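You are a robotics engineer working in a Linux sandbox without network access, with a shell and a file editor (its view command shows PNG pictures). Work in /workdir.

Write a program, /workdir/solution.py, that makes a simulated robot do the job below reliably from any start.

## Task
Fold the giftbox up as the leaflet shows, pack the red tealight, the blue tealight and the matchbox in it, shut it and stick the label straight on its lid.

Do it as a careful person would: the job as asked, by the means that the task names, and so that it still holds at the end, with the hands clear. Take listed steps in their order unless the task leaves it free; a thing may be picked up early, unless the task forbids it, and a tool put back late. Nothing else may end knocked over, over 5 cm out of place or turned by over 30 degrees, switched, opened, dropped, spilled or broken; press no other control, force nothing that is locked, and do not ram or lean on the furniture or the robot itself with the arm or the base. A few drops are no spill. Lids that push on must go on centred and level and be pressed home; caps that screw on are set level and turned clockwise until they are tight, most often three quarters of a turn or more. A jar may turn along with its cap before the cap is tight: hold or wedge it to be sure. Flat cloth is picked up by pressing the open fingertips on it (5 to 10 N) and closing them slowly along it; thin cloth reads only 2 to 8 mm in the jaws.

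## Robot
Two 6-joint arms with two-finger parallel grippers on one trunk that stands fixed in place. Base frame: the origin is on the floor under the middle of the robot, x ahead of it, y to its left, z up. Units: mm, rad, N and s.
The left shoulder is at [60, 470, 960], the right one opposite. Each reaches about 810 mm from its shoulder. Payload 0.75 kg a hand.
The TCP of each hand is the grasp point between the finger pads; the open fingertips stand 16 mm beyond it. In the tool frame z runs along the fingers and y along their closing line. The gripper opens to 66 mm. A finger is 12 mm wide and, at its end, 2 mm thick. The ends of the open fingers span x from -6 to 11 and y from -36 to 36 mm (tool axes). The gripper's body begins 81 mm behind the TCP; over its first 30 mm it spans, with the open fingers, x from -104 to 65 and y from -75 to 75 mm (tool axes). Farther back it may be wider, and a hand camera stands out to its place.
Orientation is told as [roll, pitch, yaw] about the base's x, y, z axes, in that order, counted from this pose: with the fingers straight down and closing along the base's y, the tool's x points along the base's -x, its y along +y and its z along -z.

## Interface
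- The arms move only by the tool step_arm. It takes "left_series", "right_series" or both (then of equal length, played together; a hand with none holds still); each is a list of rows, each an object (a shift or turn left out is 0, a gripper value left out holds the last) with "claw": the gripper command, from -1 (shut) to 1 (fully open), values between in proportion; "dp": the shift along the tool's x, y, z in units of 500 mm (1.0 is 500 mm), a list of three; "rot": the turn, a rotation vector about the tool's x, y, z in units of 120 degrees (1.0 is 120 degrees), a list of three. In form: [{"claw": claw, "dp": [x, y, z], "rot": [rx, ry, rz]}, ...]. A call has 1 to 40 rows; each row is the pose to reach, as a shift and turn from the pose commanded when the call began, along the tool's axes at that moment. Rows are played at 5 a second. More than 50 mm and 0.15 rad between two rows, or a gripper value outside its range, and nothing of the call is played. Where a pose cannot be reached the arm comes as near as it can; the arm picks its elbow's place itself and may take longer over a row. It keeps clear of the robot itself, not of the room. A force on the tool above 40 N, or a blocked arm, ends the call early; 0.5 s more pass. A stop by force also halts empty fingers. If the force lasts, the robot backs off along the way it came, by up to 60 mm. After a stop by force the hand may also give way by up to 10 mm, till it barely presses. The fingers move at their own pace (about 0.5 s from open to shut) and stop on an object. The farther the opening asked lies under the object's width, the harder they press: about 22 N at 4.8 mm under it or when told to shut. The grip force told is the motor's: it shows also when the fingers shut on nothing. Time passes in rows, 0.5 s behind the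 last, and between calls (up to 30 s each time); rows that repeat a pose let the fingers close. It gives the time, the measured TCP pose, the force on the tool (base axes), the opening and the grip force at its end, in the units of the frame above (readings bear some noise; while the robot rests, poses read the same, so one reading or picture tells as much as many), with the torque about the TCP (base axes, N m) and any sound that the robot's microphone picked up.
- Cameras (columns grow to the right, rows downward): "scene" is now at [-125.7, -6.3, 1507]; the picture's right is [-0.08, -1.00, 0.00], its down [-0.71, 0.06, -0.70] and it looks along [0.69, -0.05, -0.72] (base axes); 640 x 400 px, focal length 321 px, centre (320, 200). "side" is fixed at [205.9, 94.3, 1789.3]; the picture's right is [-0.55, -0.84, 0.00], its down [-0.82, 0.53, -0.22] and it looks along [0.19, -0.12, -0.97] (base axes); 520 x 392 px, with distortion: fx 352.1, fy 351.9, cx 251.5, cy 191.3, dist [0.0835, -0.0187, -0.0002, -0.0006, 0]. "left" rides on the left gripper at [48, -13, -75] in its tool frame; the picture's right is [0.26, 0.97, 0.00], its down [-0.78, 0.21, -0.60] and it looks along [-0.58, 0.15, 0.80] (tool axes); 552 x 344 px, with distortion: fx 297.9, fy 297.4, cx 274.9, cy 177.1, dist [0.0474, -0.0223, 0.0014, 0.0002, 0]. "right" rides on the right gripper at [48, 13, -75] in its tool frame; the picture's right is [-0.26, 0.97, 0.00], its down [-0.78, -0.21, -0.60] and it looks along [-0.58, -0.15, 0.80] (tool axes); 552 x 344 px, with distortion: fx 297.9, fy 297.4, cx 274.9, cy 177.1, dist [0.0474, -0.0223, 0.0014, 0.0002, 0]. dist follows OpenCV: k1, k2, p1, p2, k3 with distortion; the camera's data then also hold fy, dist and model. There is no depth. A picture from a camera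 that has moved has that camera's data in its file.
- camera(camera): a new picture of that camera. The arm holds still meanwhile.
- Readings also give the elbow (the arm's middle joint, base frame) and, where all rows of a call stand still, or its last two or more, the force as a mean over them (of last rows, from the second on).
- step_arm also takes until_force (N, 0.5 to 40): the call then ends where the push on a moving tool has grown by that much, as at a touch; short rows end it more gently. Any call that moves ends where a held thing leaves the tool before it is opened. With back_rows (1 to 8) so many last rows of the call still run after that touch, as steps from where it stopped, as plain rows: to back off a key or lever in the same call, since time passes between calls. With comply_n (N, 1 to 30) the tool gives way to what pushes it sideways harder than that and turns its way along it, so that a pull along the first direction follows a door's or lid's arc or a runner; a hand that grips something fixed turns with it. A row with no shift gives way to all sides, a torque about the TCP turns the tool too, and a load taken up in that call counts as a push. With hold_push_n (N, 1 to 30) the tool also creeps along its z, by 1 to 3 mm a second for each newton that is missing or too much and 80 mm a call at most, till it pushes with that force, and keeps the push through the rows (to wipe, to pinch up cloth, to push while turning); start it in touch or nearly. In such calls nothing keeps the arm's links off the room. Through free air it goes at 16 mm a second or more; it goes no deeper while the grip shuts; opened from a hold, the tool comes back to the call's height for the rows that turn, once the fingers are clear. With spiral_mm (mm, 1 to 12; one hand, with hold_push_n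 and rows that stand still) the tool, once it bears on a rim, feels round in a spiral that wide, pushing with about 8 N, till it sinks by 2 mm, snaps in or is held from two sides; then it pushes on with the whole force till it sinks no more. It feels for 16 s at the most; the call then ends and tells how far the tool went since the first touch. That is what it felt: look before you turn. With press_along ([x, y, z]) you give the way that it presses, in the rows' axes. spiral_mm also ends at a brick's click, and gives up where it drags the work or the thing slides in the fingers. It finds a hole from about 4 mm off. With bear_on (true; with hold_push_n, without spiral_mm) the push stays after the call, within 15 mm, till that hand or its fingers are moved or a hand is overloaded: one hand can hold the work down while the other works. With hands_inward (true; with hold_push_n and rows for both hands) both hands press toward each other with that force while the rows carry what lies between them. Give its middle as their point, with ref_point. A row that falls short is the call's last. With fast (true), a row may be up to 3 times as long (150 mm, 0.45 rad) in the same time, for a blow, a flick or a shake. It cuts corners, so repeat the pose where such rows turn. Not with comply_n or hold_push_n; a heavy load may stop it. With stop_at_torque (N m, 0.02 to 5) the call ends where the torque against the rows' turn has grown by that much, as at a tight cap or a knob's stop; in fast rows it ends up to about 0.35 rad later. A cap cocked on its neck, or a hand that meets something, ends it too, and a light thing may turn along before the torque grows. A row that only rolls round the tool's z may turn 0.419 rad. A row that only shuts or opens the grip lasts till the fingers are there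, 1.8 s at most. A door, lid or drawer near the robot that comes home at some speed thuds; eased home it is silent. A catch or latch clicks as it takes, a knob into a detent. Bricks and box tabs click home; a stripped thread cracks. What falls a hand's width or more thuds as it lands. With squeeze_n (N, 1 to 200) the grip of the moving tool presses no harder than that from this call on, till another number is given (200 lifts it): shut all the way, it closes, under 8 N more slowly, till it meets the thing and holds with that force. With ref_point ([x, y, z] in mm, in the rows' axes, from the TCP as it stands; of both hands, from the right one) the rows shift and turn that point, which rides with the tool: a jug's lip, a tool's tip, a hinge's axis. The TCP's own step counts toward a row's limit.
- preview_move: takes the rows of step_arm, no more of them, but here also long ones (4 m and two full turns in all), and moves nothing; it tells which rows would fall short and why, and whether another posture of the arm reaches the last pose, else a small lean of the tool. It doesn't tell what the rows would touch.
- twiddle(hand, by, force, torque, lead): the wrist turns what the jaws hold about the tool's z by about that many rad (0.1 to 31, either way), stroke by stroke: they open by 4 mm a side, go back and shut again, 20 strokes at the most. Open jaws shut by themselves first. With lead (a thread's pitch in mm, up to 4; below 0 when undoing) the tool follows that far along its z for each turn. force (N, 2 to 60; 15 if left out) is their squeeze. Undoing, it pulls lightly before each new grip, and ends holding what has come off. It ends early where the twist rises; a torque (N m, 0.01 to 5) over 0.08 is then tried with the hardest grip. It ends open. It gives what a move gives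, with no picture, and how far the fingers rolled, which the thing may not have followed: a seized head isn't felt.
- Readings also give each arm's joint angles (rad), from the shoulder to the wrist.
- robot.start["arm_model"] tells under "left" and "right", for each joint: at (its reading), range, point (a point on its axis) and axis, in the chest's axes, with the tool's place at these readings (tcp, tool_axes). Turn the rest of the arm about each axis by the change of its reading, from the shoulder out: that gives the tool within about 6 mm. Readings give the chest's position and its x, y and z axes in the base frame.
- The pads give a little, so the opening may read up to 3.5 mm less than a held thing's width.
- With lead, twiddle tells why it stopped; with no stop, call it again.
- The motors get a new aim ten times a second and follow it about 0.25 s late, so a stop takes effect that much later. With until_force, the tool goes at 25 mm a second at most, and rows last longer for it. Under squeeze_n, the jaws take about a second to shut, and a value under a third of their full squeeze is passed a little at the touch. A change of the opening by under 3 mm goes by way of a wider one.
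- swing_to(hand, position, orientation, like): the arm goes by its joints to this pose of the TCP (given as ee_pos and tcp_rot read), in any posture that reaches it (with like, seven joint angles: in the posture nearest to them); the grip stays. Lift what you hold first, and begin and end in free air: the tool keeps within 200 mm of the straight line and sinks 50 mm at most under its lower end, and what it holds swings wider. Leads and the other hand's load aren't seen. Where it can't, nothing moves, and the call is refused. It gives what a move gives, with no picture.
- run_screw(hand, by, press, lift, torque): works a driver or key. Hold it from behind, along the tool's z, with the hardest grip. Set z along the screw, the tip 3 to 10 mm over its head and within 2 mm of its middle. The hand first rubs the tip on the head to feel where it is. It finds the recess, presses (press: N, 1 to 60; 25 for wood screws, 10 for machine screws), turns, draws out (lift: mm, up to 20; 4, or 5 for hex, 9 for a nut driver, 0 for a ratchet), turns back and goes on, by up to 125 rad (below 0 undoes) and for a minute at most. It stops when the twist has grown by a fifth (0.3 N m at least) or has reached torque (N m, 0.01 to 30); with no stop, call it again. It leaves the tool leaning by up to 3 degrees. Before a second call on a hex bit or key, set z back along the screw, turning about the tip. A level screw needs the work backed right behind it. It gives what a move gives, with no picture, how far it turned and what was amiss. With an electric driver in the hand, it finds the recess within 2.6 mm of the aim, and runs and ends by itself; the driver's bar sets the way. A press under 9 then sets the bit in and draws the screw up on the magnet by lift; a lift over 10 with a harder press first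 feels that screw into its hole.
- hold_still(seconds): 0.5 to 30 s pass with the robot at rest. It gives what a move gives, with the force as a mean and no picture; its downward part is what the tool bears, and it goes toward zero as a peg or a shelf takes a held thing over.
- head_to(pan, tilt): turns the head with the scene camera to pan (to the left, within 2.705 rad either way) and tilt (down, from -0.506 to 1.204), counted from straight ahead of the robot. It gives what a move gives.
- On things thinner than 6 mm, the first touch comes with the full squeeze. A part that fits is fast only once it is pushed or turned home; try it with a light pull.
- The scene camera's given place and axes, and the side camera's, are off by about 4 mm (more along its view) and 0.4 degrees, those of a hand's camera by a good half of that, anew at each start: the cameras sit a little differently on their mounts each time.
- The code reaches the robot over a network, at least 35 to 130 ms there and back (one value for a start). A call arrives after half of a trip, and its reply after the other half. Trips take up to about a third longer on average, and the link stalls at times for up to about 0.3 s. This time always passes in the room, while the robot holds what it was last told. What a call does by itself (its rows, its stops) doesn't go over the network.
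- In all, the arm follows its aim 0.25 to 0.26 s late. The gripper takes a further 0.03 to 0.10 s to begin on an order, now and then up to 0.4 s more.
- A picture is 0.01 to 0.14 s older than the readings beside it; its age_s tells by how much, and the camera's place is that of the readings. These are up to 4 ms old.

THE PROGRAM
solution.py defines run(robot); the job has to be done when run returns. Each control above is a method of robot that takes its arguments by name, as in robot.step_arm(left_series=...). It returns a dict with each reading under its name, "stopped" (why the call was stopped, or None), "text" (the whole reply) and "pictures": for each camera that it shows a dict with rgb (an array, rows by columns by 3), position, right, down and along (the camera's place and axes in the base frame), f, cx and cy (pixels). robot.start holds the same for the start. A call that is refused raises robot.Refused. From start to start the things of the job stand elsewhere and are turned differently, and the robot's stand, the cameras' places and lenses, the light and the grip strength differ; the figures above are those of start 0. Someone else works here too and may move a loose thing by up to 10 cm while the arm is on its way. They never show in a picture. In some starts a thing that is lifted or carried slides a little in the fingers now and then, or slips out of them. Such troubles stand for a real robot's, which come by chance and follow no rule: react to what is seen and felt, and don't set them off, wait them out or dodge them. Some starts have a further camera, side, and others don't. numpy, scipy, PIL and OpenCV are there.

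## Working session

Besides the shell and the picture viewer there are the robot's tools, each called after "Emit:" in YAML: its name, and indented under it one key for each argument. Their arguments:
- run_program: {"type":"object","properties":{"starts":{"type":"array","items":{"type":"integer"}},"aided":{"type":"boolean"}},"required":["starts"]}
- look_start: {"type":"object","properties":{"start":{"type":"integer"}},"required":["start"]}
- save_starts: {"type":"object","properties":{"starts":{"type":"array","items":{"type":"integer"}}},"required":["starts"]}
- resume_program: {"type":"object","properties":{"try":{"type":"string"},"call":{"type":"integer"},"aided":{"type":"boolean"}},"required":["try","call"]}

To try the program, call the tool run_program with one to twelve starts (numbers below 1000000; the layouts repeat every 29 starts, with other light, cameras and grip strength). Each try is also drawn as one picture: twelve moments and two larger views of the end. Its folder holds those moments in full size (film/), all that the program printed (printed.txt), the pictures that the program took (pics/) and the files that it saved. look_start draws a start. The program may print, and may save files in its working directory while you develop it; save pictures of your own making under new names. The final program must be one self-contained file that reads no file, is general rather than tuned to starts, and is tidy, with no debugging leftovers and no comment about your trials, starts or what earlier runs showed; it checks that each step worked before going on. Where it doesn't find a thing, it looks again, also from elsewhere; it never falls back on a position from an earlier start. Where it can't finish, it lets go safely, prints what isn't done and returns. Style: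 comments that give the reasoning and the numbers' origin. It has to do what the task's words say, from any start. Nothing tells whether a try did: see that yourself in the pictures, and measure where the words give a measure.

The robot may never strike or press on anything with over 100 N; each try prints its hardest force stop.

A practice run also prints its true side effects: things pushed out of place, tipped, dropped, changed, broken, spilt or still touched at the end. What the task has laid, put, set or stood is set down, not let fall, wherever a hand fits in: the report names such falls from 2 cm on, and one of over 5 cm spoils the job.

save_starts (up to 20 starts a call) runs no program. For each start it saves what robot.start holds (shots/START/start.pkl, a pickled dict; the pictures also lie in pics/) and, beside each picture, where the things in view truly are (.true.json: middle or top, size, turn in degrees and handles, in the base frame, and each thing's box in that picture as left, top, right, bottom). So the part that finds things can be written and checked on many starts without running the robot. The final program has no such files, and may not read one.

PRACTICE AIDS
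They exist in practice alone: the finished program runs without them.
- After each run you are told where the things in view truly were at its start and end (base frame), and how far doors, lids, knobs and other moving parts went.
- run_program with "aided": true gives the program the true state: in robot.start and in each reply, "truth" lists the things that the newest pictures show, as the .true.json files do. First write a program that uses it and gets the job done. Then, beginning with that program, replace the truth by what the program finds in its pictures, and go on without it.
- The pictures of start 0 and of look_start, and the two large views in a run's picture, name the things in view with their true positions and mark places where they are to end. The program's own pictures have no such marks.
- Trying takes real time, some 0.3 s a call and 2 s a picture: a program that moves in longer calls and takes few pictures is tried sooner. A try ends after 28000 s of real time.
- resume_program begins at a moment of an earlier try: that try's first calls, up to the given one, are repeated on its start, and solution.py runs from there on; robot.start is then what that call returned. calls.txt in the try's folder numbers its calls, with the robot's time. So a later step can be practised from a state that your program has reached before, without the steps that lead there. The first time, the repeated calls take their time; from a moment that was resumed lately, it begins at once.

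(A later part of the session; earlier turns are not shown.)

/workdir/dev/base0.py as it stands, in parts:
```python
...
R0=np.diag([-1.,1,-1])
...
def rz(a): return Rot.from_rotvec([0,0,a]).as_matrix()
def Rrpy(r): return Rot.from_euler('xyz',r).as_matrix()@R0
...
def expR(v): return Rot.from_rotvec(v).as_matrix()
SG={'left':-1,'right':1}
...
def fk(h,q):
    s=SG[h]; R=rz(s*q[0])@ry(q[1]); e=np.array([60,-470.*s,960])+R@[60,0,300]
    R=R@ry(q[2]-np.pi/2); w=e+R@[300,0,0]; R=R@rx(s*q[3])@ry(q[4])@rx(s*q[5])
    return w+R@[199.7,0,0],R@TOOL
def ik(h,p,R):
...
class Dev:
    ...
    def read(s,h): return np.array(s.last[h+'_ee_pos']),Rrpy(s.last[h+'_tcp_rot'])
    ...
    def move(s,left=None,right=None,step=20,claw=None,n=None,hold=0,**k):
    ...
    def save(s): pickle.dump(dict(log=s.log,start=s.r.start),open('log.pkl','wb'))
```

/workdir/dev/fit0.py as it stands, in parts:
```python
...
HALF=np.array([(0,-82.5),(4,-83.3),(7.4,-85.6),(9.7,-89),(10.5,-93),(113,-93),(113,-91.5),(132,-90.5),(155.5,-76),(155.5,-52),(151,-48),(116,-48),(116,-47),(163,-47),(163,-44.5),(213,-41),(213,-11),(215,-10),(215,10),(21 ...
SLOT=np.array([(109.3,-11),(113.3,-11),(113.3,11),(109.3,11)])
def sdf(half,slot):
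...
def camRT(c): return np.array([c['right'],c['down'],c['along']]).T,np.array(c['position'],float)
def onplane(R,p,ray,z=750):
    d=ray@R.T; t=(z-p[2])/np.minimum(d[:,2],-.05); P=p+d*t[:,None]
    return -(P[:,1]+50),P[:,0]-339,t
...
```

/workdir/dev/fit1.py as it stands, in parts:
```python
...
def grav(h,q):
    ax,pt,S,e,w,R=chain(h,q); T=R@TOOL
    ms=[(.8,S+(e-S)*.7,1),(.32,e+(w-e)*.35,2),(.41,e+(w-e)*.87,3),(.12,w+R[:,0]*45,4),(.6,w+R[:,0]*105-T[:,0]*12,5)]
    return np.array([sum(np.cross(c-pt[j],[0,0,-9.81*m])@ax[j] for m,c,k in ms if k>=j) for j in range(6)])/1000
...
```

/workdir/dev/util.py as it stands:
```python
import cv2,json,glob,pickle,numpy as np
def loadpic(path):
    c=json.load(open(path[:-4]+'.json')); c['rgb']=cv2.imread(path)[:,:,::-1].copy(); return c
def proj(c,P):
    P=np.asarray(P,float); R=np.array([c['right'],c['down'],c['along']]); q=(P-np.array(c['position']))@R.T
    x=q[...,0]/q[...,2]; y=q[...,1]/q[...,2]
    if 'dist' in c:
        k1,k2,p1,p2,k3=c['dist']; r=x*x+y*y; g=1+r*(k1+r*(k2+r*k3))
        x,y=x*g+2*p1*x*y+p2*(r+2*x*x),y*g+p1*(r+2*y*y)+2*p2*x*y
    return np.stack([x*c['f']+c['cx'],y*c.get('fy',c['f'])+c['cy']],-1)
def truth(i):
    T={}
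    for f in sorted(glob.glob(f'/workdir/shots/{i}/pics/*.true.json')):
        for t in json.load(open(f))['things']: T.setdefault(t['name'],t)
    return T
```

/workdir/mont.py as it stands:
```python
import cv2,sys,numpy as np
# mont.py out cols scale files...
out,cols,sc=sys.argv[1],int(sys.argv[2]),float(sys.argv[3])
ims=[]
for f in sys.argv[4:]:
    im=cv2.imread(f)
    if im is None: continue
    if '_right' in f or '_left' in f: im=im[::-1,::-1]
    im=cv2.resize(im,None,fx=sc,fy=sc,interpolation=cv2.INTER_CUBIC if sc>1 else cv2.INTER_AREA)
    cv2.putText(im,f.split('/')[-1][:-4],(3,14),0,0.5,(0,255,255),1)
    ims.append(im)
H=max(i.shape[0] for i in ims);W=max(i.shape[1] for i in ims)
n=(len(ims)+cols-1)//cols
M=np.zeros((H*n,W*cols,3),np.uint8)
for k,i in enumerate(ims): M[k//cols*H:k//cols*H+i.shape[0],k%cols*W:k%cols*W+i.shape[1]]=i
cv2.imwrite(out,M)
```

Emit:
run_program:
  starts: [4]

```text
start 4: the program ran to its end; ended at 68 s after 53 calls; force stops 1, the hardest at 43 N; side effects: giftbox board is still touched; picture: runs/006_start4/film.png
truly, at the start (base frame, mm): giftbox middle [339.0, -50.0, 749.0], turned -90.0 degrees; red tealight middle [524.0, 319.0, 759.0], turned 113.0 degrees; giftbox inside top [343.0, -50.0, 750.0], turned -90.0 degrees; blue tealight middle [434.0, 207.0, 759.0], turned -144.0 degrees; matchbox middle [553.0, 144.0, 756.0], turned -83.0 degrees; label middle [393.0, -355.0, 823.0], turned -90.0 degrees; giftbox right outer wall middle [339.0, -189.0, 749.0], turned to 0.0 degrees (shut 90.0, open 0.0); giftbox right front ear middle [271.0, -183.0, 749.0], turned to -0.0 degrees (shut 90.0, open 0.0); giftbox right wall top middle [339.0, -215.0, 749.0], turned to -0.0 degrees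 (shut 90.0, open 0.0); giftbox right back ear middle [407.0, -183.0, 749.0], turned to 0.0 degrees (shut 90.0, open 0.0); giftbox right inner wall middle [339.0, -240.0, 749.0], turned to -0.0 degrees (shut 90.0, open 0.0); giftbox front wall middle [270.0, -50.0, 749.0], turned to 0.0 degrees (shut 90.0, open 0.0); giftbox left inner wall middle [339.0, 140.0, 749.0], turned to -0.0 degrees (shut 90.0, open 0.0); giftbox left wall top middle [339.0, 115.0, 749.0], turned to -0.0 degrees (shut 90.0, open 0.0); giftbox left outer wall middle [339.0, 89.0, 749.0], turned to 0.0 degrees (shut 90.0, open 0.0); giftbox left front ear middle [271.0, 83.0, 749.0], turned to -0.0 degrees (shut 90.0, open 0.0)
truly, at the end (base frame, mm): giftbox middle [339.0, -50.0, 749.0], turned -90.0 degrees; red tealight middle [524.0, 319.0, 759.0], turned 113.0 degrees; giftbox inside top [343.0, -50.0, 750.0], turned -90.0 degrees; blue tealight middle [434.0, 207.0, 759.0], turned -144.0 degrees; matchbox middle [553.0, 144.0, 756.0], turned -83.0 degrees; label middle [393.0, -355.0, 823.0], turned -90.0 degrees; giftbox right inner wall middle [339.0, -240.0, 749.0], turned to -0.0 degrees (shut 90.0, open 0.0); giftbox right wall top middle [339.0, -215.0, 749.0], turned to -0.0 degrees (shut 90.0, open 0.0); giftbox right front ear middle [271.0, -183.0, 749.0], turned to 0.0 degrees (shut 90.0, open 0.0); giftbox right outer wall middle [339.0, -189.0, 749.0], turned to 0.0 degrees (shut 90.0, open 0.0); giftbox right back ear middle [407.0, -183.0, 749.0], turned to 0.0 degrees (shut 90.0, open 0.0); label feeder middle [445.0, -355.0, 785.0], turned -90.0 degrees; giftbox right lid wing middle [478.0, -174.0, 749.0], turned to 0.0 degrees (shut 90.0, open 0.0); giftbox front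 wall middle [270.0, -50.0, 749.0], turned to 0.0 degrees (shut 90.0, open 0.0); green project board middle [404.0, -50.0, 744.0], turned -90.0 degrees; giftbox back wall middle [409.0, -50.0, 749.0], turned to -0.0 degrees (shut 90.0, open 0.0)
truly, parts that move: giftbox right outer wall turns from 90 (shut) to 0 (open) degrees: 0 at the start, 0 to 0 on the way, 0 at the end; giftbox right front ear turns from 90 (shut) to 0 (open) degrees: -0 at the start, -0 to -0 on the way, 0 at the end; giftbox right wall top turns from 90 (shut) to 0 (open) degrees: -0 at the start, -0 to -0 on the way, -0 at the end; giftbox right back ear turns from 90 (shut) to 0 (open) degrees: 0 at the start, 0 to 0 on the way, 0 at the end; giftbox right inner wall turns from 90 (shut) to 0 (open) degrees: -0 at the start, -0 to -0 on the way, -0 at the end; giftbox front wall turns from 90 (shut) to 0 (open) degrees: 0 at the start, 0 to 0 on the way, 0 at the end; giftbox left inner wall turns from 90 (shut) to 0 (open) degrees: -0 at the start, -0 to -0 on the way, -0 at the end; giftbox left wall top turns from 90 (shut) to 0 (open) degrees: -0 at the start, -0 to -0 on the way, -0 at the end
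 [-0.08, 0.17, -0.03]
761 right t 55.9 p [ 288.4 -300.9  763.8] p-cmd [-1.6 -0.9  2.8] rot [-0.3  0.3  0. ] F [-3.9, -3.7, 22.2] open 0.0
[-3.57, -3.47, 21.69] [-0.06, 0.29, 0.0]
758 right t 57.1 p [ 288.5 -300.8  763.7] p-cmd [-1.5 -0.8  5.7] rot [-0.3  0.2  0. ] F [-6.1, -5.3, 34.6] open 0.0
[-5.79, -5.31, 33.18] [-0.17, 0.48, 0.02]
STOP stopped in row 3 (right hand): the force on the tool passed its limit at 43 N (the readings are from after the stop); the commanded pose is now the measured one
755 right t 58.1 p [ 288.5 -299.9  763.7] p-cmd [-1.5  0.1  8.7] rot [-0.2  0.3  0. ] F [-0.8, 0.1, 0.8] open 0.0
[-6.95, -7.65, 38.53] [0.05, -0.03, -0.05]
752 right t 59.3 p [ 288.9 -299.7  763.5] p-cmd [-1.1  0.3 11.5] rot [-0.1  0.2  0. ] F [-1.3, 0.0, 5.3] open 0.0
[-1.62, -0.07, 4.76] [-0.03, 0.13, -0.06]
749 right t 60.5 p [ 288.9 -299.5  763.6] p-cmd [-1.1  0.5 14.6] rot [0.  0.2 0. ] F [-4.8, -2.2, 19.3] open 0.4
[-4.4, -2.2, 19.16] [-0.12, 0.33, -0.01]
746 right t 61.7 p [ 289.  -299.3  763.5] p-cmd [-1.   0.7 17.5] rot [0.  0.1 0. ] F [-7.1, -3.0, 31.9] open 0.6
[-7.21, -4.4, 30.43] [-0.17, 0.46, 0.03]
 right t 63.3 p [ 284.7 -303.1  793.9] p-cmd [-5.3 -3.1  3.9] rot [-0.7  1.   0.1] F [-0.9, -0.3, -2.2] open 0.1
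STOP stopped in row 14 (right hand): the force on the tool changed by as much as was asked; the commanded pose now lies on the row's line, as far along as the tool got
time_s: 66.9
left_ee_pos: [330.2, 299.1, 1091.1]
left_tcp_rot: [0.016, 0.023, -0.01]
left_contact_force: [-0.9, 0.5, -0.5]
left_torque: [-0.04, 0.0, 0.0]
left_opening: 65.8
left_grasp_force: 0.0
left_joint angles: [0.565, -0.11, 0.0, 1.593, -0.002, 1.686, 0.553]
left_elbow: [82.2, 452.9, 1264.9]
right_ee_pos: [289.0, -299.9, 763.5]
right_tcp_rot: [-0.003, 0.003, 0.004]
right_contact_force: [0.0, 0.4, -0.1]
right_torque: [0.09, -0.04, 0.03]
right_opening: 0.1
right_grasp_force: 0.1
right_joint angles: [0.639, 0.302, 0.0, 2.353, 0.0, 0.492, 0.634]
right_elbow: [175.4, -381.9, 1227.9]
right joints allow a turn about the tool's z of: [2.443, -3.665]
chest position: [-0.2, -0.0, 959.9]
chest axes: [[1.0, 0.0, 0.0], [0.0, 1.0, 0.0], [0.0, 0.0, 1.0]]
head pan, tilt: [0.086, 0.89]
stops so far: 1, the hardest at 43 N
stopped in row 14 (right hand): the force on the tool changed by as much as was asked; the commanded pose now lies on the row's line, as far along as the tool got
 right t 68.1 p [ 288.9 -300.   763.5] p-cmd [-1.1  0.  13.5] rot [-0.2  0.2  0.2] F [1.3, 0.8, -0.8] open 0.1
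```

```bash
cd /workdir/runs/006_start4; head -36 printed.txt | cut -c1-170; cd pics;  python3 /workdir/mont.py /workdir/pics/a.png 3 1.2 $(ls *_left.png | sort | tail -n +2)
```

```text
[[ 0.          1.          0.        ]
 [ 0.58103516  0.         -0.81387846]
 [-0.81387846  0.         -0.58103516]] [ 0.79693253  0.5020104   1.58501421  1.20482538  0.65500552 -1.63703606]
1 right t 33.5 p [ 377.8 -199.   947.1] p-cmd [ -2.2   1.  -12.9] rot [-1.3  1.3  0.2] F [-1.2, -1.0, -0.4] open 65.6
0.5 right t 35.3 p [ 377.9 -198.5  947. ] p-cmd [ -2.1   1.5 -13. ] rot [-1.2  1.3  0.2] F [1.3, 0.9, 1.3] open 49.2
0 right t 37.2 p [ 378.  -198.9  947. ] p-cmd [ -2.    1.1 -13. ] rot [-1.3  1.2  0.2] F [0.5, -0.8, 0.2] open 32.7
-0.5 right t 39.0 p [ 378.1 -198.6  947. ] p-cmd [ -1.9   1.4 -13. ] rot [-1.2  1.2  0.2] F [1.1, -0.4, 0.7] open 16.4
-1 right t 40.9 p [ 378.2 -199.   946.9] p-cmd [ -1.8   1.  -13.1] rot [-1.3  1.2  0.2] F [0.1, -0.5, 0.7] open 0.0
 right t 46.5 p [ 288.3 -300.3  789.2] p-cmd [-1.7 -0.3 -0.8] rot [-0.2  0.2 -0.1] F [-0.1, 0.4, 1.9] open 0.0
782 right t 47.7 p [ 289.  -300.2  781.4] p-cmd [-1.  -0.2 -0.6] rot [-0.2  0.2 -0.1] F [-0.2, 1.0, 2.0] open 0.0
[0.29, 0.9, 2.03] [-0.01, 0.06, -0.07]
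779 right t 48.9 p [ 288.9 -300.6  778.4] p-cmd [-1.1 -0.6 -0.6] rot [-0.3  0.3 -0.1] F [0.0, 0.7, 1.4] open 0.0
[0.22, 0.6, 1.69] [0.01, 0.02, -0.04]
776 right t 50.0 p [ 289.  -300.6  774.8] p-cmd [-1.  -0.6 -1.2] rot [-0.3  0.3 -0.1] F [0.6, -0.8, 2.5] open 0.0
[0.43, 0.5, 1.94] [-0.04, 0.07, -0.05]
773 right t 51.2 p [ 288.6 -300.5  771.7] p-cmd [-1.4 -0.5 -1.3] rot [-0.3  0.3 -0.1] F [0.6, -0.4, 2.2] open 0.0
[0.12, -0.02, 2.18] [0.0, 0.07, 0.0]
770 right t 52.4 p [ 288.6 -300.6  768.7] p-cmd [-1.4 -0.6 -1.3] rot [-0.3  0.3  0. ] F [0.3, 0.9, 1.7] open 0.0
[0.85, 0.36, 1.88] [-0.02, 0.08, -0.04]
767 right t 53.6 p [ 288.1 -301.1  764.9] p-cmd [-1.9 -1.1 -2.1] rot [-0.4  0.4  0. ] F [0.7, -1.6, 1.7] open 0.0
[0.06, -0.21, 1.9] [0.0, 0.05, 0.0]
764 right t 54.7 p [ 288.2 -300.8  763.8] p-cmd [-1.8 -0.8 -0.2] rot [-0.3  0.3  0. ] F [-1.7, -0.3, 8.5] open 0.0
[-0.75, -0.57, 6.87] [-0.08, 0.17, -0.03]
761 right t 55.9 p [ 288.4 -300.9  763.8] p-cmd [-1.6 -0.9  2.8] rot [-0.3  0.3  0. ] F [-3.9, -3.7, 22.2] open 0.0
[-3.57, -3.47, 21.69] [-0.06, 0.29, 0.0]
758 right t 57.1 p [ 288.5 -300.8  763.7] p-cmd [-1.5 -0.8  5.7] rot [-0.3  0.2  0. ] F [-6.1, -5.3, 34.6] open 0.0
[-5.79, -5.31, 33.18] [-0.17, 0.48, 0.02]
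STOP stopped in row 3 (right hand): the force on the tool passed its limit at 43 N (the readings are from after the stop); the commanded pose is now the measured one
755 right t 58.1 p [ 288.5 -299.9  763.7] p-cmd [-1.5  0.1  8.7] rot [-0.2  0.3  0. ] F [-0.8, 0.1, 0.8] open 0.0
[-6.95, -7.65, 38.53] [0.05, -0.03, -0.05]
752 right t 59.3 p [ 288.9 -299.7  763.5] p-cmd [-1.1  0.3 11.5] rot [-0.1  0.2  0. ] F [-1.3, 0.0, 5.3] open 0.0
[-1.62, -0.07, 4.76] [-0.03, 0.13, -0.06]
749 right t 60.5 p [ 288.9 -299.5  763.6] p-cmd [-1.1  0.5 14.6] rot [0.  0.2 0. ] F [-4.8, -2.2, 19.3] open 0.4
[-4.4, -2.2, 19.16] [-0.12, 0.33, -0.01]
746 right t 61.7 p [ 289.  -299.3  763.5] p-cmd [-1.   0.7 17.5] rot [0.  0.1 0. ] F [-7.1, -3.0, 31.9] open 0.6
[-7.21, -4.4, 30.43] [-0.17, 0.46, 0.03]
```

View /workdir/pics/a.png

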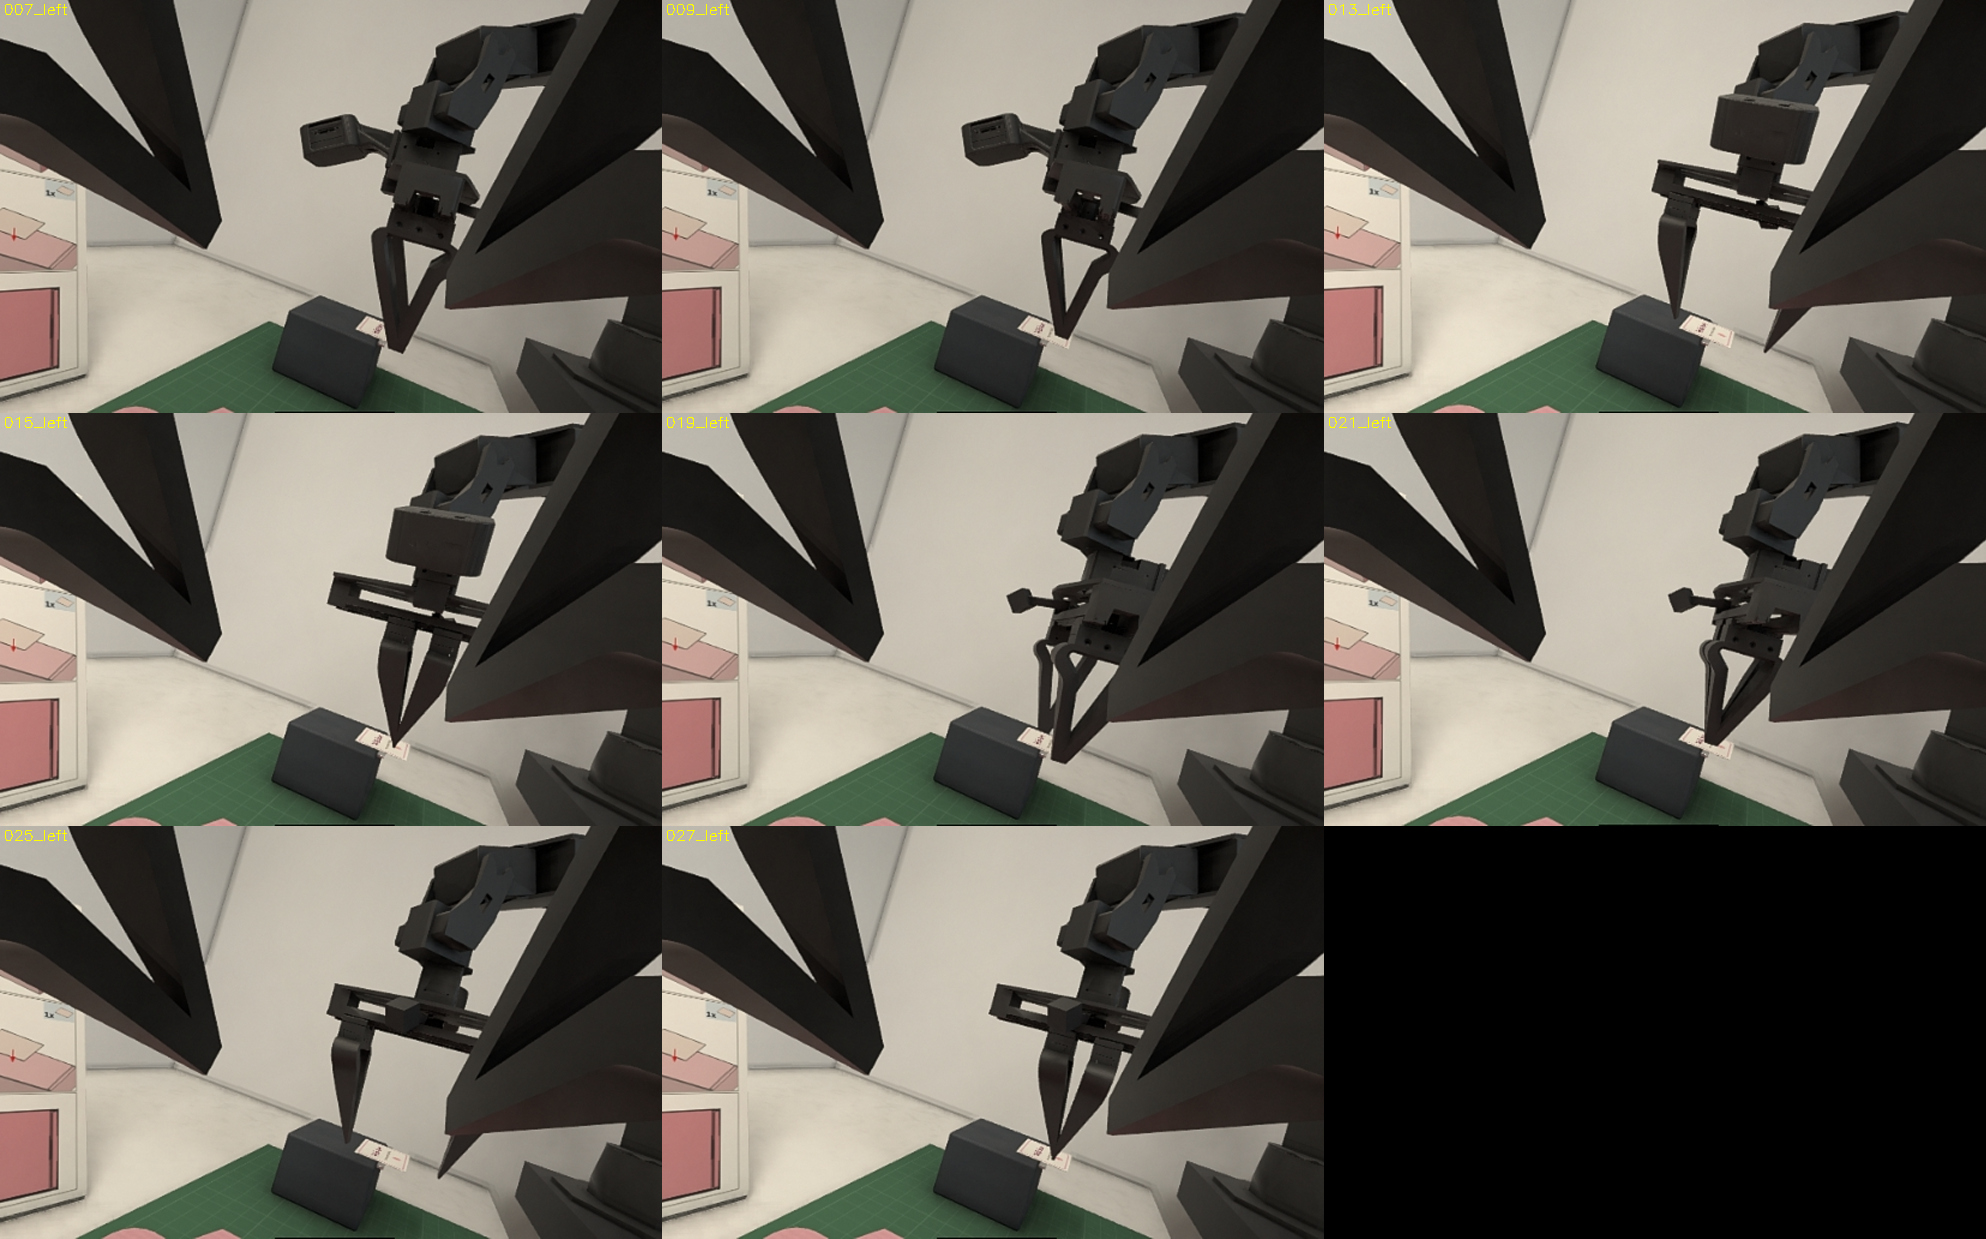

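```bash
cd /workdir/dev; cat > cal4.py <<'E'
from fit0 import *
import fit0
exec(open('fit1.py').read().split("for h in SG:")[0].split("D=sdf(HALF,SLOT)")[1])
np.set_printoptions(linewidth=200,suppress=True,precision=2)
res=pickle.load(open('f0.pkl','rb')); D=sdf(HALF,SLOT)
def tfk(h,q,x):
    p,R=fk(h,q+x[:6]/200+x[18:24]*grav(h,q)/200); S=np.array([60,-470.*SG[h],960]); Q=expR([x[15]/500,x[16]/500,0])
    return S+Q@(p-S)+x[12:15],Q@R
if __name__=='__main__':
  out={}
  for h in SG:
    it=[]
    for hh,c,last,f in res:
        if hh!=h or f['sd'].max()>3: continue
        r=last['r']; p=np.array(r[h+'_ee_pos']);R=Rrpy(r[h+'_tcp_rot']); q=ik(h,p,R); Rc,pc=camRT(c)
        X,Y,t=onplane(*f['pose'],f['ray']); ok=abs(D(X,Y)*150/t)<.8
        it.append(dict(q=q,ray=f['ray'][ok][::4],Rm=R.T@Rc,f=f))
    Rm=Rot.from_matrix([i['Rm'] for i in it]).mean().as_matrix(); pm=np.array([48,13*SG[h],-74.6])
    def pose(x,i):
        p,R=tfk(h,i['q'],x); return R@expR(x[6:9]/200)@Rm,p+R@(pm+x[9:12])
    def resid(x):
        o=[]
        for i in it:
            X,Y,t=onplane(*pose(x,i),i['ray']); o.append(D(X,Y)*150/t)
        return np.concatenate(o)
    sig=np.r_[[10]*6,[.6]*3,[1.2]*3,[8]*3,[3]*2,.01,.01,.3,.5,1,1,.01]
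    F=lambda z:np.r_[resid(z),z/sig*2]
    z=np.zeros(24)
    for sc in(10,2,1): z=least_squares(F,z,loss='soft_l1',f_scale=sc,jac=lambda z:np.array([(F(z+e)-F(z))/.05 for e in np.eye(len(z))*.05]).T,max_nfev=12).x
    print(h,resid(z).std(),np.degrees(z[:9]/200),z[9:]); out[h]=dict(x=z,Rm=expR(z[6:9]/200)@Rm,pm=pm+z[9:12])
    print(np.array([resid(z)[0]]),[round(float(np.std(D(*onplane(*pose(z,i),i['ray'])[:2]))),1) for i in it])
  pickle.dump(out,open('cal4.pkl','wb'))
E
python3 cal4.py
cat > hull.py <<'E'
from cal4 import *
C=pickle.load(open('cal4.pkl','rb'))
L=pickle.load(open('/workdir/runs/006_start4/log.pkl','rb'))['log']; ims=[]
for e in L:
    if e['name']!='camera': last=e; continue
    if e['args']['camera']!='left': continue
    r=last['r']; P={h:tfk(h,ik(h,np.array(r[h+'_ee_pos']),Rrpy(r[h+'_tcp_rot'])),C[h]['x']) for h in SG}
    Rc=P['left'][1]@C['left']['Rm']; pc=P['left'][0]+P['left'][1]@C['left']['pm']
    c=dict(e['pics']['left'],position=pc,right=Rc[:,0],down=Rc[:,1],along=Rc[:,2])
    p,R=P['right']; v=R.T@(pc-p); ax=0 if abs(v[1])>abs(v[0]) else 1; S=3
    A,Z=np.meshgrid(np.arange(-110*S,100*S)/S,np.arange(-190*S,30*S)/S)
    Q=np.zeros(A.shape+(3,)); Q[...,ax]=A; Q[...,2]=Z
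    uv=proj(c,p+Q@R.T).astype(np.float32); im=cv2.remap(c['rgb'],uv[...,0],uv[...,1],cv2.INTER_CUBIC); im=((im/255.)**.6*255).astype(np.uint8)
    for a in range(-100,100,20): cv2.line(im,((a+110)*S,0),((a+110)*S,999),(0,0,255) if a else (255,0,0),1); cv2.putText(im,str(a),((a+110)*S,10),0,.4,(255,255,0))
    for a in range(-180,30,20): cv2.line(im,(0,(a+190)*S),(999,(a+190)*S),(0,0,255) if a else (255,0,0),1); cv2.putText(im,str(a),(0,(a+190)*S),0,.4,(255,255,0))
    cv2.putText(im,'xy'[ax]+str(np.round(v)),(200,640),0,.6,(255,255,0)); ims.append(im)
cv2.imwrite('/workdir/pics/a.png',np.hstack([ims[1],ims[3],ims[7]])[:,:,::-1])
E
python3 hull.py
```

```text
left 0.4509721532738945 [-1.5  -0.76 -0.39  4.36 -2.29  3.55 -0.11 -0.15  0.08] [ -0.97  -1.12   1.18 -12.29   3.56  -3.2    0.62   0.04   0.     0.     0.25  -0.19   0.8    0.41  -0.  ]
[0.17] [0.5, 0.8, 0.4, 0.6, 0.6, 0.5, 0.5, 0.3, 0.3, 0.5, 0.7, 0.7, 0.4, 0.7, 0.5, 0.4, 0.4, 0.7, 0.5, 0.7, 0.3]
right 0.3821454890287968 [-0.75  0.27  0.33  2.32 -1.51 -0.31  0.2  -0.19  0.04] [ 1.56 -0.34 -3.52 -3.28 -2.44  0.74  3.08 -5.67 -0.    0.    0.06  0.27  0.81  0.31  0.  ]
[0.16] [0.7, 0.4, 0.7, 0.5, 0.4, 0.5, 0.4, 0.5, 0.5, 0.5, 0.5, 0.6, 0.5, 0.8, 0.4, 0.4, 0.4, 0.5, 0.3, 0.5]
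```

View /workdir/pics/a.png

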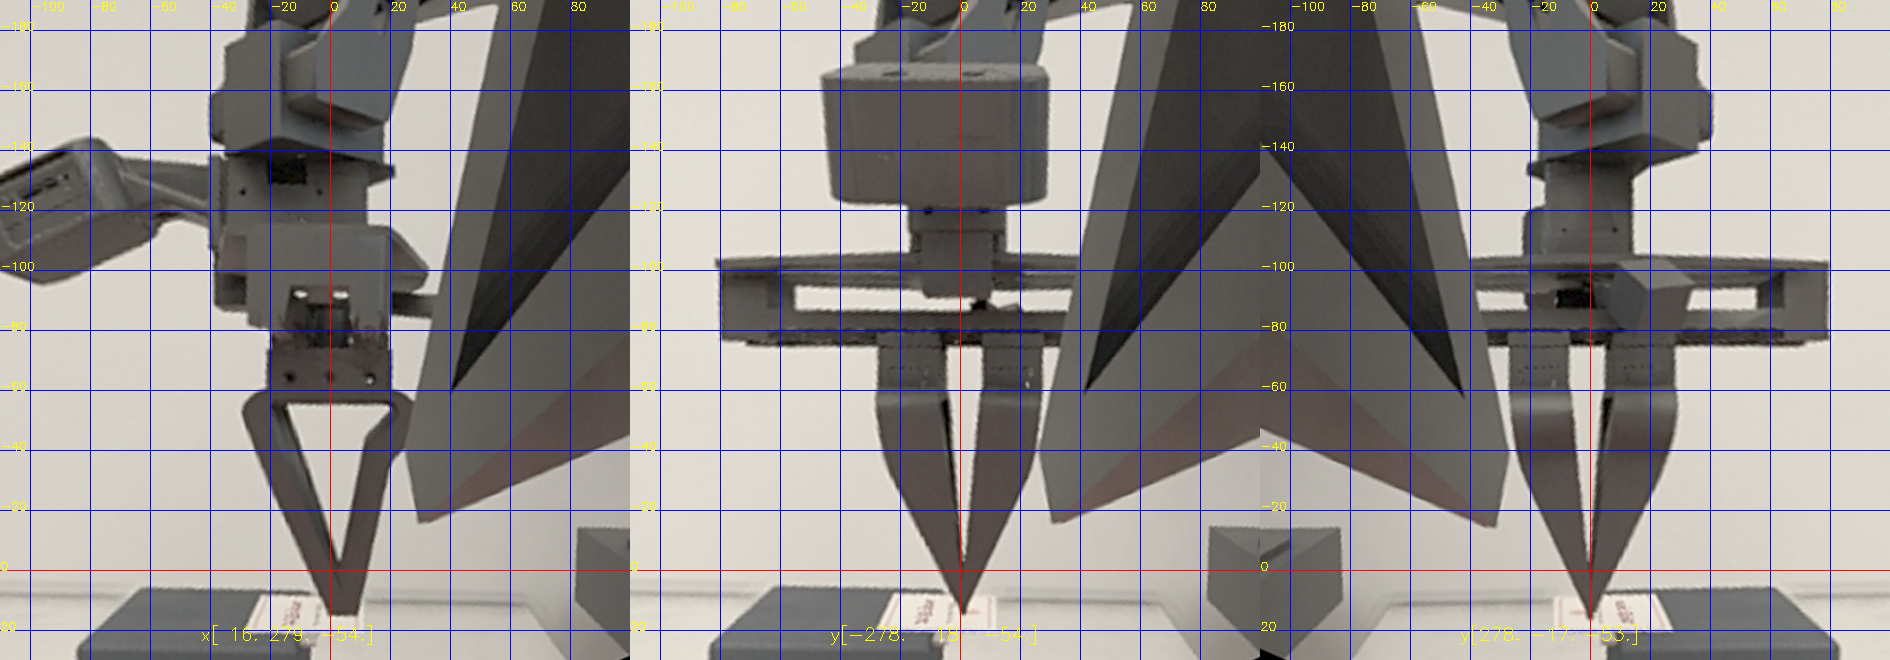

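```bash
cd /workdir
cd dev; python3 - <<'E'
import pickle
L=pickle.load(open('/workdir/runs/005_start4/log.pkl','rb'))['log']
for e in L[:8]: print(e['name'],[t['name'][-14:] for t in e['r'].get('truth',[])])
E
cat > e3.py <<'E'
def run(robot):
    d=Dev(robot); rng=np.random.default_rng(0); t0=time.time()
    c={'left':np.array([380,80,900.]),'right':np.array([380,-200,900.])}
    d.move(left=(c['left'],R0),right=(c['right'],R0),claw=-1)
    for k in range(70):
        T={}
        for h in SG:
            while 1:
                if k%7==0: p=c[h]+rng.uniform(-1,1,3)*[90,30,40]; R=expR([SG[h]*rng.uniform(0,.6),rng.uniform(-.3,.3),0])@rz(rng.uniform(-1.3,1.3))@R0
                else: sc=rng.choice([2,5,15]); p=d.cmd[h][0]+rng.normal(0,sc,3); R=expR(rng.normal(0,sc/200,3))@d.cmd[h][1]
                q=ik(h,p,R)
                if q is not None and q[2]>.6 and p[2]>850 and q[4]>.3: break
            T[h]=(p,R)
        d.move(**T,step=25)
    d.save(); print(time.time()-t0,d.last['time_s'])
E
cat base0.py e3.py > ../solution.py
```

```text
swing_to ['giftbox', 'red tealight', 'giftbox inside', 'blue tealight', 'matchbox', 'label', 'eft inner wall', ' left wall top', 'eft outer wall', 'left front ear', 'label feeder', ' left back ear', ' left lid wing', 'box front wall', 'ght inner wall', 'tbox back wall']
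swing_to ['giftbox', 'red tealight', 'giftbox inside', 'blue tealight', 'matchbox', 'label', ' left back ear', ' left wall top', 'eft outer wall', 'eft inner wall', ' left lid wing', 'left front ear', 'tbox back wall', ' project board', 'giftbox lid', 'box front wall']
step_arm ['giftbox', 'red tealight', 'giftbox inside', 'blue tealight', 'matchbox', 'label', ' left back ear', ' left wall top', 'eft outer wall', 'eft inner wall', ' left lid wing', 'left front ear', 'tbox back wall', ' project board', 'giftbox lid', 'box front wall']
camera ['giftbox', 'red tealight', 'giftbox inside', 'blue tealight', 'matchbox', 'label', ' left back ear', ' left wall top', 'eft outer wall', 'eft inner wall', ' left lid wing', 'left front ear', 'tbox back wall', ' project board', 'giftbox lid', 'box front wall']
step_arm ['giftbox', 'red tealight', 'giftbox inside', 'blue tealight', 'matchbox', 'label', ' left wall top', ' left back ear', 'eft outer wall', 'eft inner wall', ' left lid wing', 'left front ear', 'tbox back wall', ' project board', 'giftbox lid', 'box front wall']
swing_to ['giftbox', 'red tealight', 'giftbox inside', 'blue tealight', 'matchbox', 'label', 'eft outer wall', ' left wall top', 'eft inner wall', ' left back ear', 'left front ear', ' left lid wing', 'tbox back wall', ' project board', 'box front wall', 'giftbox lid']
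step_arm ['giftbox', 'red tealight', 'giftbox inside', 'blue tealight', 'matchbox', 'label', 'eft outer wall', ' left wall top', ' left back ear', 'eft inner wall', 'left front ear', ' left lid wing', 'tbox back wall', ' project board', 'box front wall', 'giftbox lid']
camera ['giftbox', 'red tealight', 'giftbox inside', 'blue tealight', 'matchbox', 'label', 'eft outer wall', ' left wall top', ' left back ear', 'eft inner wall', 'left front ear', ' left lid wing', 'tbox back wall', ' project board', 'box front wall', 'giftbox lid']
```

Emit:
run_program:
  starts: [4,5,6]

```text
start 4: the program ran to its end; ended at 97 s after 71 calls; force stops 0; side effects: none; picture: runs/007_start4/film.png
truly, at the start (base frame, mm): giftbox middle [339.0, -50.0, 749.0], turned -90.0 degrees; red tealight middle [524.0, 319.0, 759.0], turned 113.0 degrees; giftbox inside top [343.0, -50.0, 750.0], turned -90.0 degrees; blue tealight middle [434.0, 207.0, 759.0], turned -144.0 degrees; matchbox middle [553.0, 144.0, 756.0], turned -83.0 degrees; label middle [393.0, -355.0, 823.0], turned -90.0 degrees; giftbox right outer wall middle [339.0, -189.0, 749.0], turned to 0.0 degrees (shut 90.0, open 0.0); giftbox right front ear middle [271.0, -183.0, 749.0], turned to -0.0 degrees (shut 90.0, open 0.0); giftbox right wall top middle [339.0, -215.0, 749.0], turned to -0.0 degrees (shut 90.0, open 0.0); giftbox right back ear middle [407.0, -183.0, 749.0], turned to 0.0 degrees (shut 90.0, open 0.0); giftbox right inner wall middle [339.0, -240.0, 749.0], turned to -0.0 degrees (shut 90.0, open 0.0); giftbox front wall middle [270.0, -50.0, 749.0], turned to 0.0 degrees (shut 90.0, open 0.0); giftbox left inner wall middle [339.0, 140.0, 749.0], turned to -0.0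 degrees (shut 90.0, open 0.0); giftbox left wall top middle [339.0, 115.0, 749.0], turned to -0.0 degrees (shut 90.0, open 0.0); giftbox left outer wall middle [339.0, 89.0, 749.0], turned to 0.0 degrees (shut 90.0, open 0.0); giftbox left front ear middle [271.0, 83.0, 749.0], turned to -0.0 degrees (shut 90.0, open 0.0)
truly, at the end (base frame, mm): giftbox middle [339.0, -50.0, 749.0], turned -90.0 degrees; red tealight middle [524.0, 319.0, 759.0], turned 113.0 degrees; giftbox inside top [343.0, -50.0, 750.0], turned -90.0 degrees; blue tealight middle [434.0, 207.0, 759.0], turned -144.0 degrees; matchbox middle [553.0, 144.0, 756.0], turned -83.0 degrees; label middle [393.0, -355.0, 823.0], turned -90.0 degrees; giftbox left outer wall middle [339.0, 89.0, 749.0], turned to 0.0 degrees (shut 90.0, open 0.0); giftbox left wall top middle [339.0, 115.0, 749.0], turned to -0.0 degrees (shut 90.0, open 0.0); giftbox left inner wall middle [339.0, 140.0, 749.0], turned to -0.0 degrees (shut 90.0, open 0.0); giftbox left back ear middle [407.0, 83.0, 749.0], turned to 0.0 degrees (shut 90.0, open 0.0); giftbox left front ear middle [271.0, 83.0, 749.0], turned to -0.0 degrees (shut 90.0, open 0.0); giftbox right back ear middle [407.0, -183.0, 749.0], turned to 0.0 degrees (shut 90.0, open 0.0); giftbox right wall top middle [339.0, -215.0, 749.0], turned to -0.0 degrees (shut 90.0, open 0.0); giftbox right outer wall middle [339.0, -189.0, 749.0], turned to 0.0 degrees (shut 90.0, open 0.0); giftbox right inner wall middle [339.0, -240.0, 749.0], turned to -0.0 degrees (shut 90.0, open 0.0); giftbox left lid wing middle [478.0, 74.0, 749.0], turned to 0.0 degrees (shut 90.0, open 0.0)
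truly, parts that move: giftbox right outer wall turns from 90 (shut) to 0 (open) degrees: 0 at the start, 0 to 0 on the way, 0 at the end; giftbox right front ear turns from 90 (shut) to 0 (open) degrees: -0 at the start, -0 to -0 on the way, -0 at the end; giftbox right wall top turns from 90 (shut) to 0 (open) degrees: -0 at the start, -0 to -0 on the way, -0 at the end; giftbox right back ear turns from 90 (shut) to 0 (open) degrees: 0 at the start, 0 to 0 on the way, 0 at the end; giftbox right inner wall turns from 90 (shut) to 0 (open) degrees: -0 at the start, -0 to -0 on the way, -0 at the end; giftbox front wall turns from 90 (shut) to 0 (open) degrees: 0 at the start, 0 to 0 on the way, 0 at the end; giftbox left inner wall turns from 90 (shut) to 0 (open) degrees: -0 at the start, -0 to -0 on the way, -0 at the end; giftbox left wall top turns from 90 (shut) to 0 (open) degrees: -0 at the start, -0 to -0 on the way, -0 at the end
120.2451400756836 97.0

start 5: the program ran to its end; ended at 98 s after 71 calls; force stops 0; side effects: none; picture: runs/007_start5/film.png
truly, at the start (base frame, mm): giftbox middle [437.0, 17.0, 749.0], turned -91.0 degrees; red tealight middle [632.0, 395.0, 759.0], turned 90.0 degrees; giftbox inside top [441.0, 17.0, 750.0], turned -91.0 degrees; blue tealight middle [630.0, 223.0, 759.0], turned -165.0 degrees; matchbox middle [428.0, 375.0, 756.0], turned -52.0 degrees; label middle [487.0, -289.0, 823.0], turned -91.0 degrees; giftbox right front ear middle [367.0, -115.0, 749.0], turned to -0.0 degrees (shut 90.0, open 0.0); giftbox front wall middle [368.0, 18.0, 749.0], turned to 0.0 degrees (shut 90.0, open 0.0); giftbox right outer wall middle [435.0, -123.0, 749.0], turned to 0.0 degrees (shut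 90.0, open 0.0); giftbox right wall top middle [434.0, -148.0, 749.0], turned to -0.0 degrees (shut 90.0, open 0.0); giftbox right inner wall middle [434.0, -174.0, 749.0], turned to -0.0 degrees (shut 90.0, open 0.0); giftbox left inner wall middle [439.0, 207.0, 749.0], turned to -0.0 degrees (shut 90.0, open 0.0); giftbox left wall top middle [439.0, 182.0, 749.0], turned to -0.0 degrees (shut 90.0, open 0.0); giftbox left outer wall middle [439.0, 156.0, 749.0], turned to 0.0 degrees (shut 90.0, open 0.0); giftbox left front ear middle [371.0, 151.0, 749.0], turned to -0.0 degrees (shut 90.0, open 0.0); giftbox right back ear middle [503.0, -117.0, 749.0], turned to 0.0 degrees (shut 90.0, open 0.0)
truly, at the end (base frame, mm): giftbox middle [437.0, 17.0, 749.0], turned -91.0 degrees; red tealight middle [632.0, 395.0, 759.0], turned 90.0 degrees; giftbox inside top [441.0, 17.0, 750.0], turned -91.0 degrees; blue tealight middle [630.0, 223.0, 759.0], turned -165.0 degrees; matchbox middle [428.0, 375.0, 756.0], turned -52.0 degrees; label middle [487.0, -289.0, 823.0], turned -91.0 degrees; giftbox left front ear middle [371.0, 151.0, 749.0], turned to -0.0 degrees (shut 90.0, open 0.0); giftbox front wall middle [368.0, 18.0, 749.0], turned to 0.0 degrees (shut 90.0, open 0.0); giftbox left outer wall middle [439.0, 156.0, 749.0], turned to 0.0 degrees (shut 90.0, open 0.0); giftbox left wall top middle [439.0, 182.0, 749.0], turned to -0.0 degrees (shut 90.0, open 0.0); giftbox right inner wall middle [434.0, -174.0, 749.0], turned to -0.0 degrees (shut 90.0, open 0.0); giftbox left inner wall middle [439.0, 207.0, 749.0], turned to -0.0 degrees (shut 90.0, open 0.0); giftbox right wall top middle [434.0, -148.0, 749.0], turned to -0.0 degrees (shut 90.0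, open 0.0); giftbox right front ear middle [367.0, -115.0, 749.0], turned to -0.0 degrees (shut 90.0, open 0.0); giftbox right outer wall middle [435.0, -123.0, 749.0], turned to 0.0 degrees (shut 90.0, open 0.0); giftbox left back ear middle [506.0, 149.0, 749.0], turned to 0.0 degrees (shut 90.0, open 0.0)
truly, parts that move: giftbox right front ear turns from 90 (shut) to 0 (open) degrees: -0 at the start, -0 to -0 on the way, -0 at the end; giftbox front wall turns from 90 (shut) to 0 (open) degrees: 0 at the start, 0 to 0 on the way, 0 at the end; giftbox right outer wall turns from 90 (shut) to 0 (open) degrees: 0 at the start, 0 to 0 on the way, 0 at the end; giftbox right wall top turns from 90 (shut) to 0 (open) degrees: -0 at the start, -0 to -0 on the way, -0 at the end; giftbox right inner wall turns from 90 (shut) to 0 (open) degrees: -0 at the start, -0 to -0 on the way, -0 at the end; giftbox left inner wall turns from 90 (shut) to 0 (open) degrees: -0 at the start, -0 to -0 on the way, -0 at the end; giftbox left wall top turns from 90 (shut) to 0 (open) degrees: -0 at the start, -0 to -0 on the way, -0 at the end; giftbox left outer wall turns from 90 (shut) to 0 (open) degrees: 0 at the start, 0 to 0 on the way, 0 at the end
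123.99318504333496 97.8

start 6: the program ran to its end; ended at 96 s after 71 calls; force stops 0; side effects: none; picture: runs/007_start6/film.png
truly, at the start (base frame, mm): giftbox middle [289.0, 0.0, 749.0], turned -90.0 degrees; red tealight middle [374.0, 352.0, 759.0], turned 93.0 degrees; giftbox inside top [293.0, 0.0, 750.0], turned -90.0 degrees; blue tealight middle [518.0, 350.0, 759.0], turned -97.0 degrees; matchbox middle [477.0, 219.0, 756.0], turned 118.0 degrees; label middle [343.0, -305.0, 823.0], turned -90.0 degrees; giftbox left inner wall middle [289.0, 190.0, 749.0], turned to -0.0 degrees (shut 90.0, open 0.0); giftbox left wall top middle [289.0, 165.0, 749.0], turned to -0.0 degrees (shut 90.0, open 0.0); giftbox left back ear middle [357.0, 133.0, 749.0], turned to 0.0 degrees (shut 90.0, open 0.0); giftbox left outer wall middle [289.0, 139.0, 749.0], turned to 0.0 degrees (shut 90.0, open 0.0); giftbox left lid wing middle [428.0, 124.0, 749.0], turned to 0.0 degrees (shut 90.0, open 0.0); giftbox front wall middle [220.0, 0.0, 749.0], turned to 0.0 degrees (shut 90.0, open 0.0); giftbox left front ear middle [221.0, 133.0, 749.0], turned to -0.0 degrees (shut 90.0, open 0.0); giftbox back wall middle [359.0, 0.0, 749.0], turned to -0.0 degrees (shut 90.0, open 0.0); green project board middle [354.0, 0.0, 744.0], turned -90.0 degrees; giftbox right outer wall middle [289.0, -139.0, 749.0], turned to 0.0 degrees (shut 90.0, open 0.0)
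truly, at the end (base frame, mm): giftbox middle [289.0, 0.0, 749.0], turned -90.0 degrees; red tealight middle [374.0, 352.0, 759.0], turned 93.0 degrees; giftbox inside top [293.0, 0.0, 750.0], turned -90.0 degrees; blue tealight middle [518.0, 350.0, 759.0], turned -97.0 degrees; matchbox middle [477.0, 219.0, 756.0], turned 118.0 degrees; label middle [343.0, -305.0, 823.0], turned -90.0 degrees; giftbox left back ear middle [357.0, 133.0, 749.0], turned to 0.0 degrees (shut 90.0, open 0.0); giftbox left outer wall middle [289.0, 139.0, 749.0], turned to 0.0 degrees (shut 90.0, open 0.0); giftbox left lid wing middle [428.0, 124.0, 749.0], turned to 0.0 degrees (shut 90.0, open 0.0); giftbox left wall top middle [289.0, 165.0, 749.0], turned to -0.0 degrees (shut 90.0, open 0.0); giftbox back wall middle [359.0, 0.0, 749.0], turned to -0.0 degrees (shut 90.0, open 0.0); green project board middle [354.0, 0.0, 744.0], turned -90.0 degrees; label feeder middle [395.0, -305.0, 785.0], turned -90.0 degrees; giftbox left inner wall middle [289.0, 190.0, 749.0], turned to -0.0 degrees (shut 90.0, open 0.0); giftbox lid middle [427.0, 0.0, 749.0], turned to -0.0 degrees (shut 90.0, open 0.0); giftbox left front ear middle [221.0, 133.0, 749.0], turned to -0.0 degrees (shut 90.0, open 0.0)
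truly, parts that move: giftbox left inner wall turns from 90 (shut) to 0 (open) degrees: -0 at the start, -0 to -0 on the way, -0 at the end; giftbox left wall top turns from 90 (shut) to 0 (open) degrees: -0 at the start, -0 to -0 on the way, -0 at the end; giftbox left back ear turns from 90 (shut) to 0 (open) degrees: 0 at the start, 0 to 0 on the way, 0 at the end; giftbox left outer wall turns from 90 (shut) to 0 (open) degrees: 0 at the start, 0 to 0 on the way, 0 at the end; giftbox left lid wing turns from 90 (shut) to 0 (open) degrees: 0 at the start, 0 to 0 on the way, 0 at the end; giftbox front wall turns from 90 (shut) to 0 (open) degrees: 0 at the start, 0 to 0 on the way, 0 at the end; giftbox left front ear turns from 90 (shut) to 0 (open) degrees: -0 at the start, -0 to -0 on the way, -0 at the end; giftbox back wall turns from 90 (shut) to 0 (open) degrees: -0 at the start, -0 to -0 on the way, -0 at the end
122.96425223350525 96.5
```

```bash
ls /workdir/runs
```

```text
003_start4
005_start4
006_start4
007_start4
007_start5
007_start6
```

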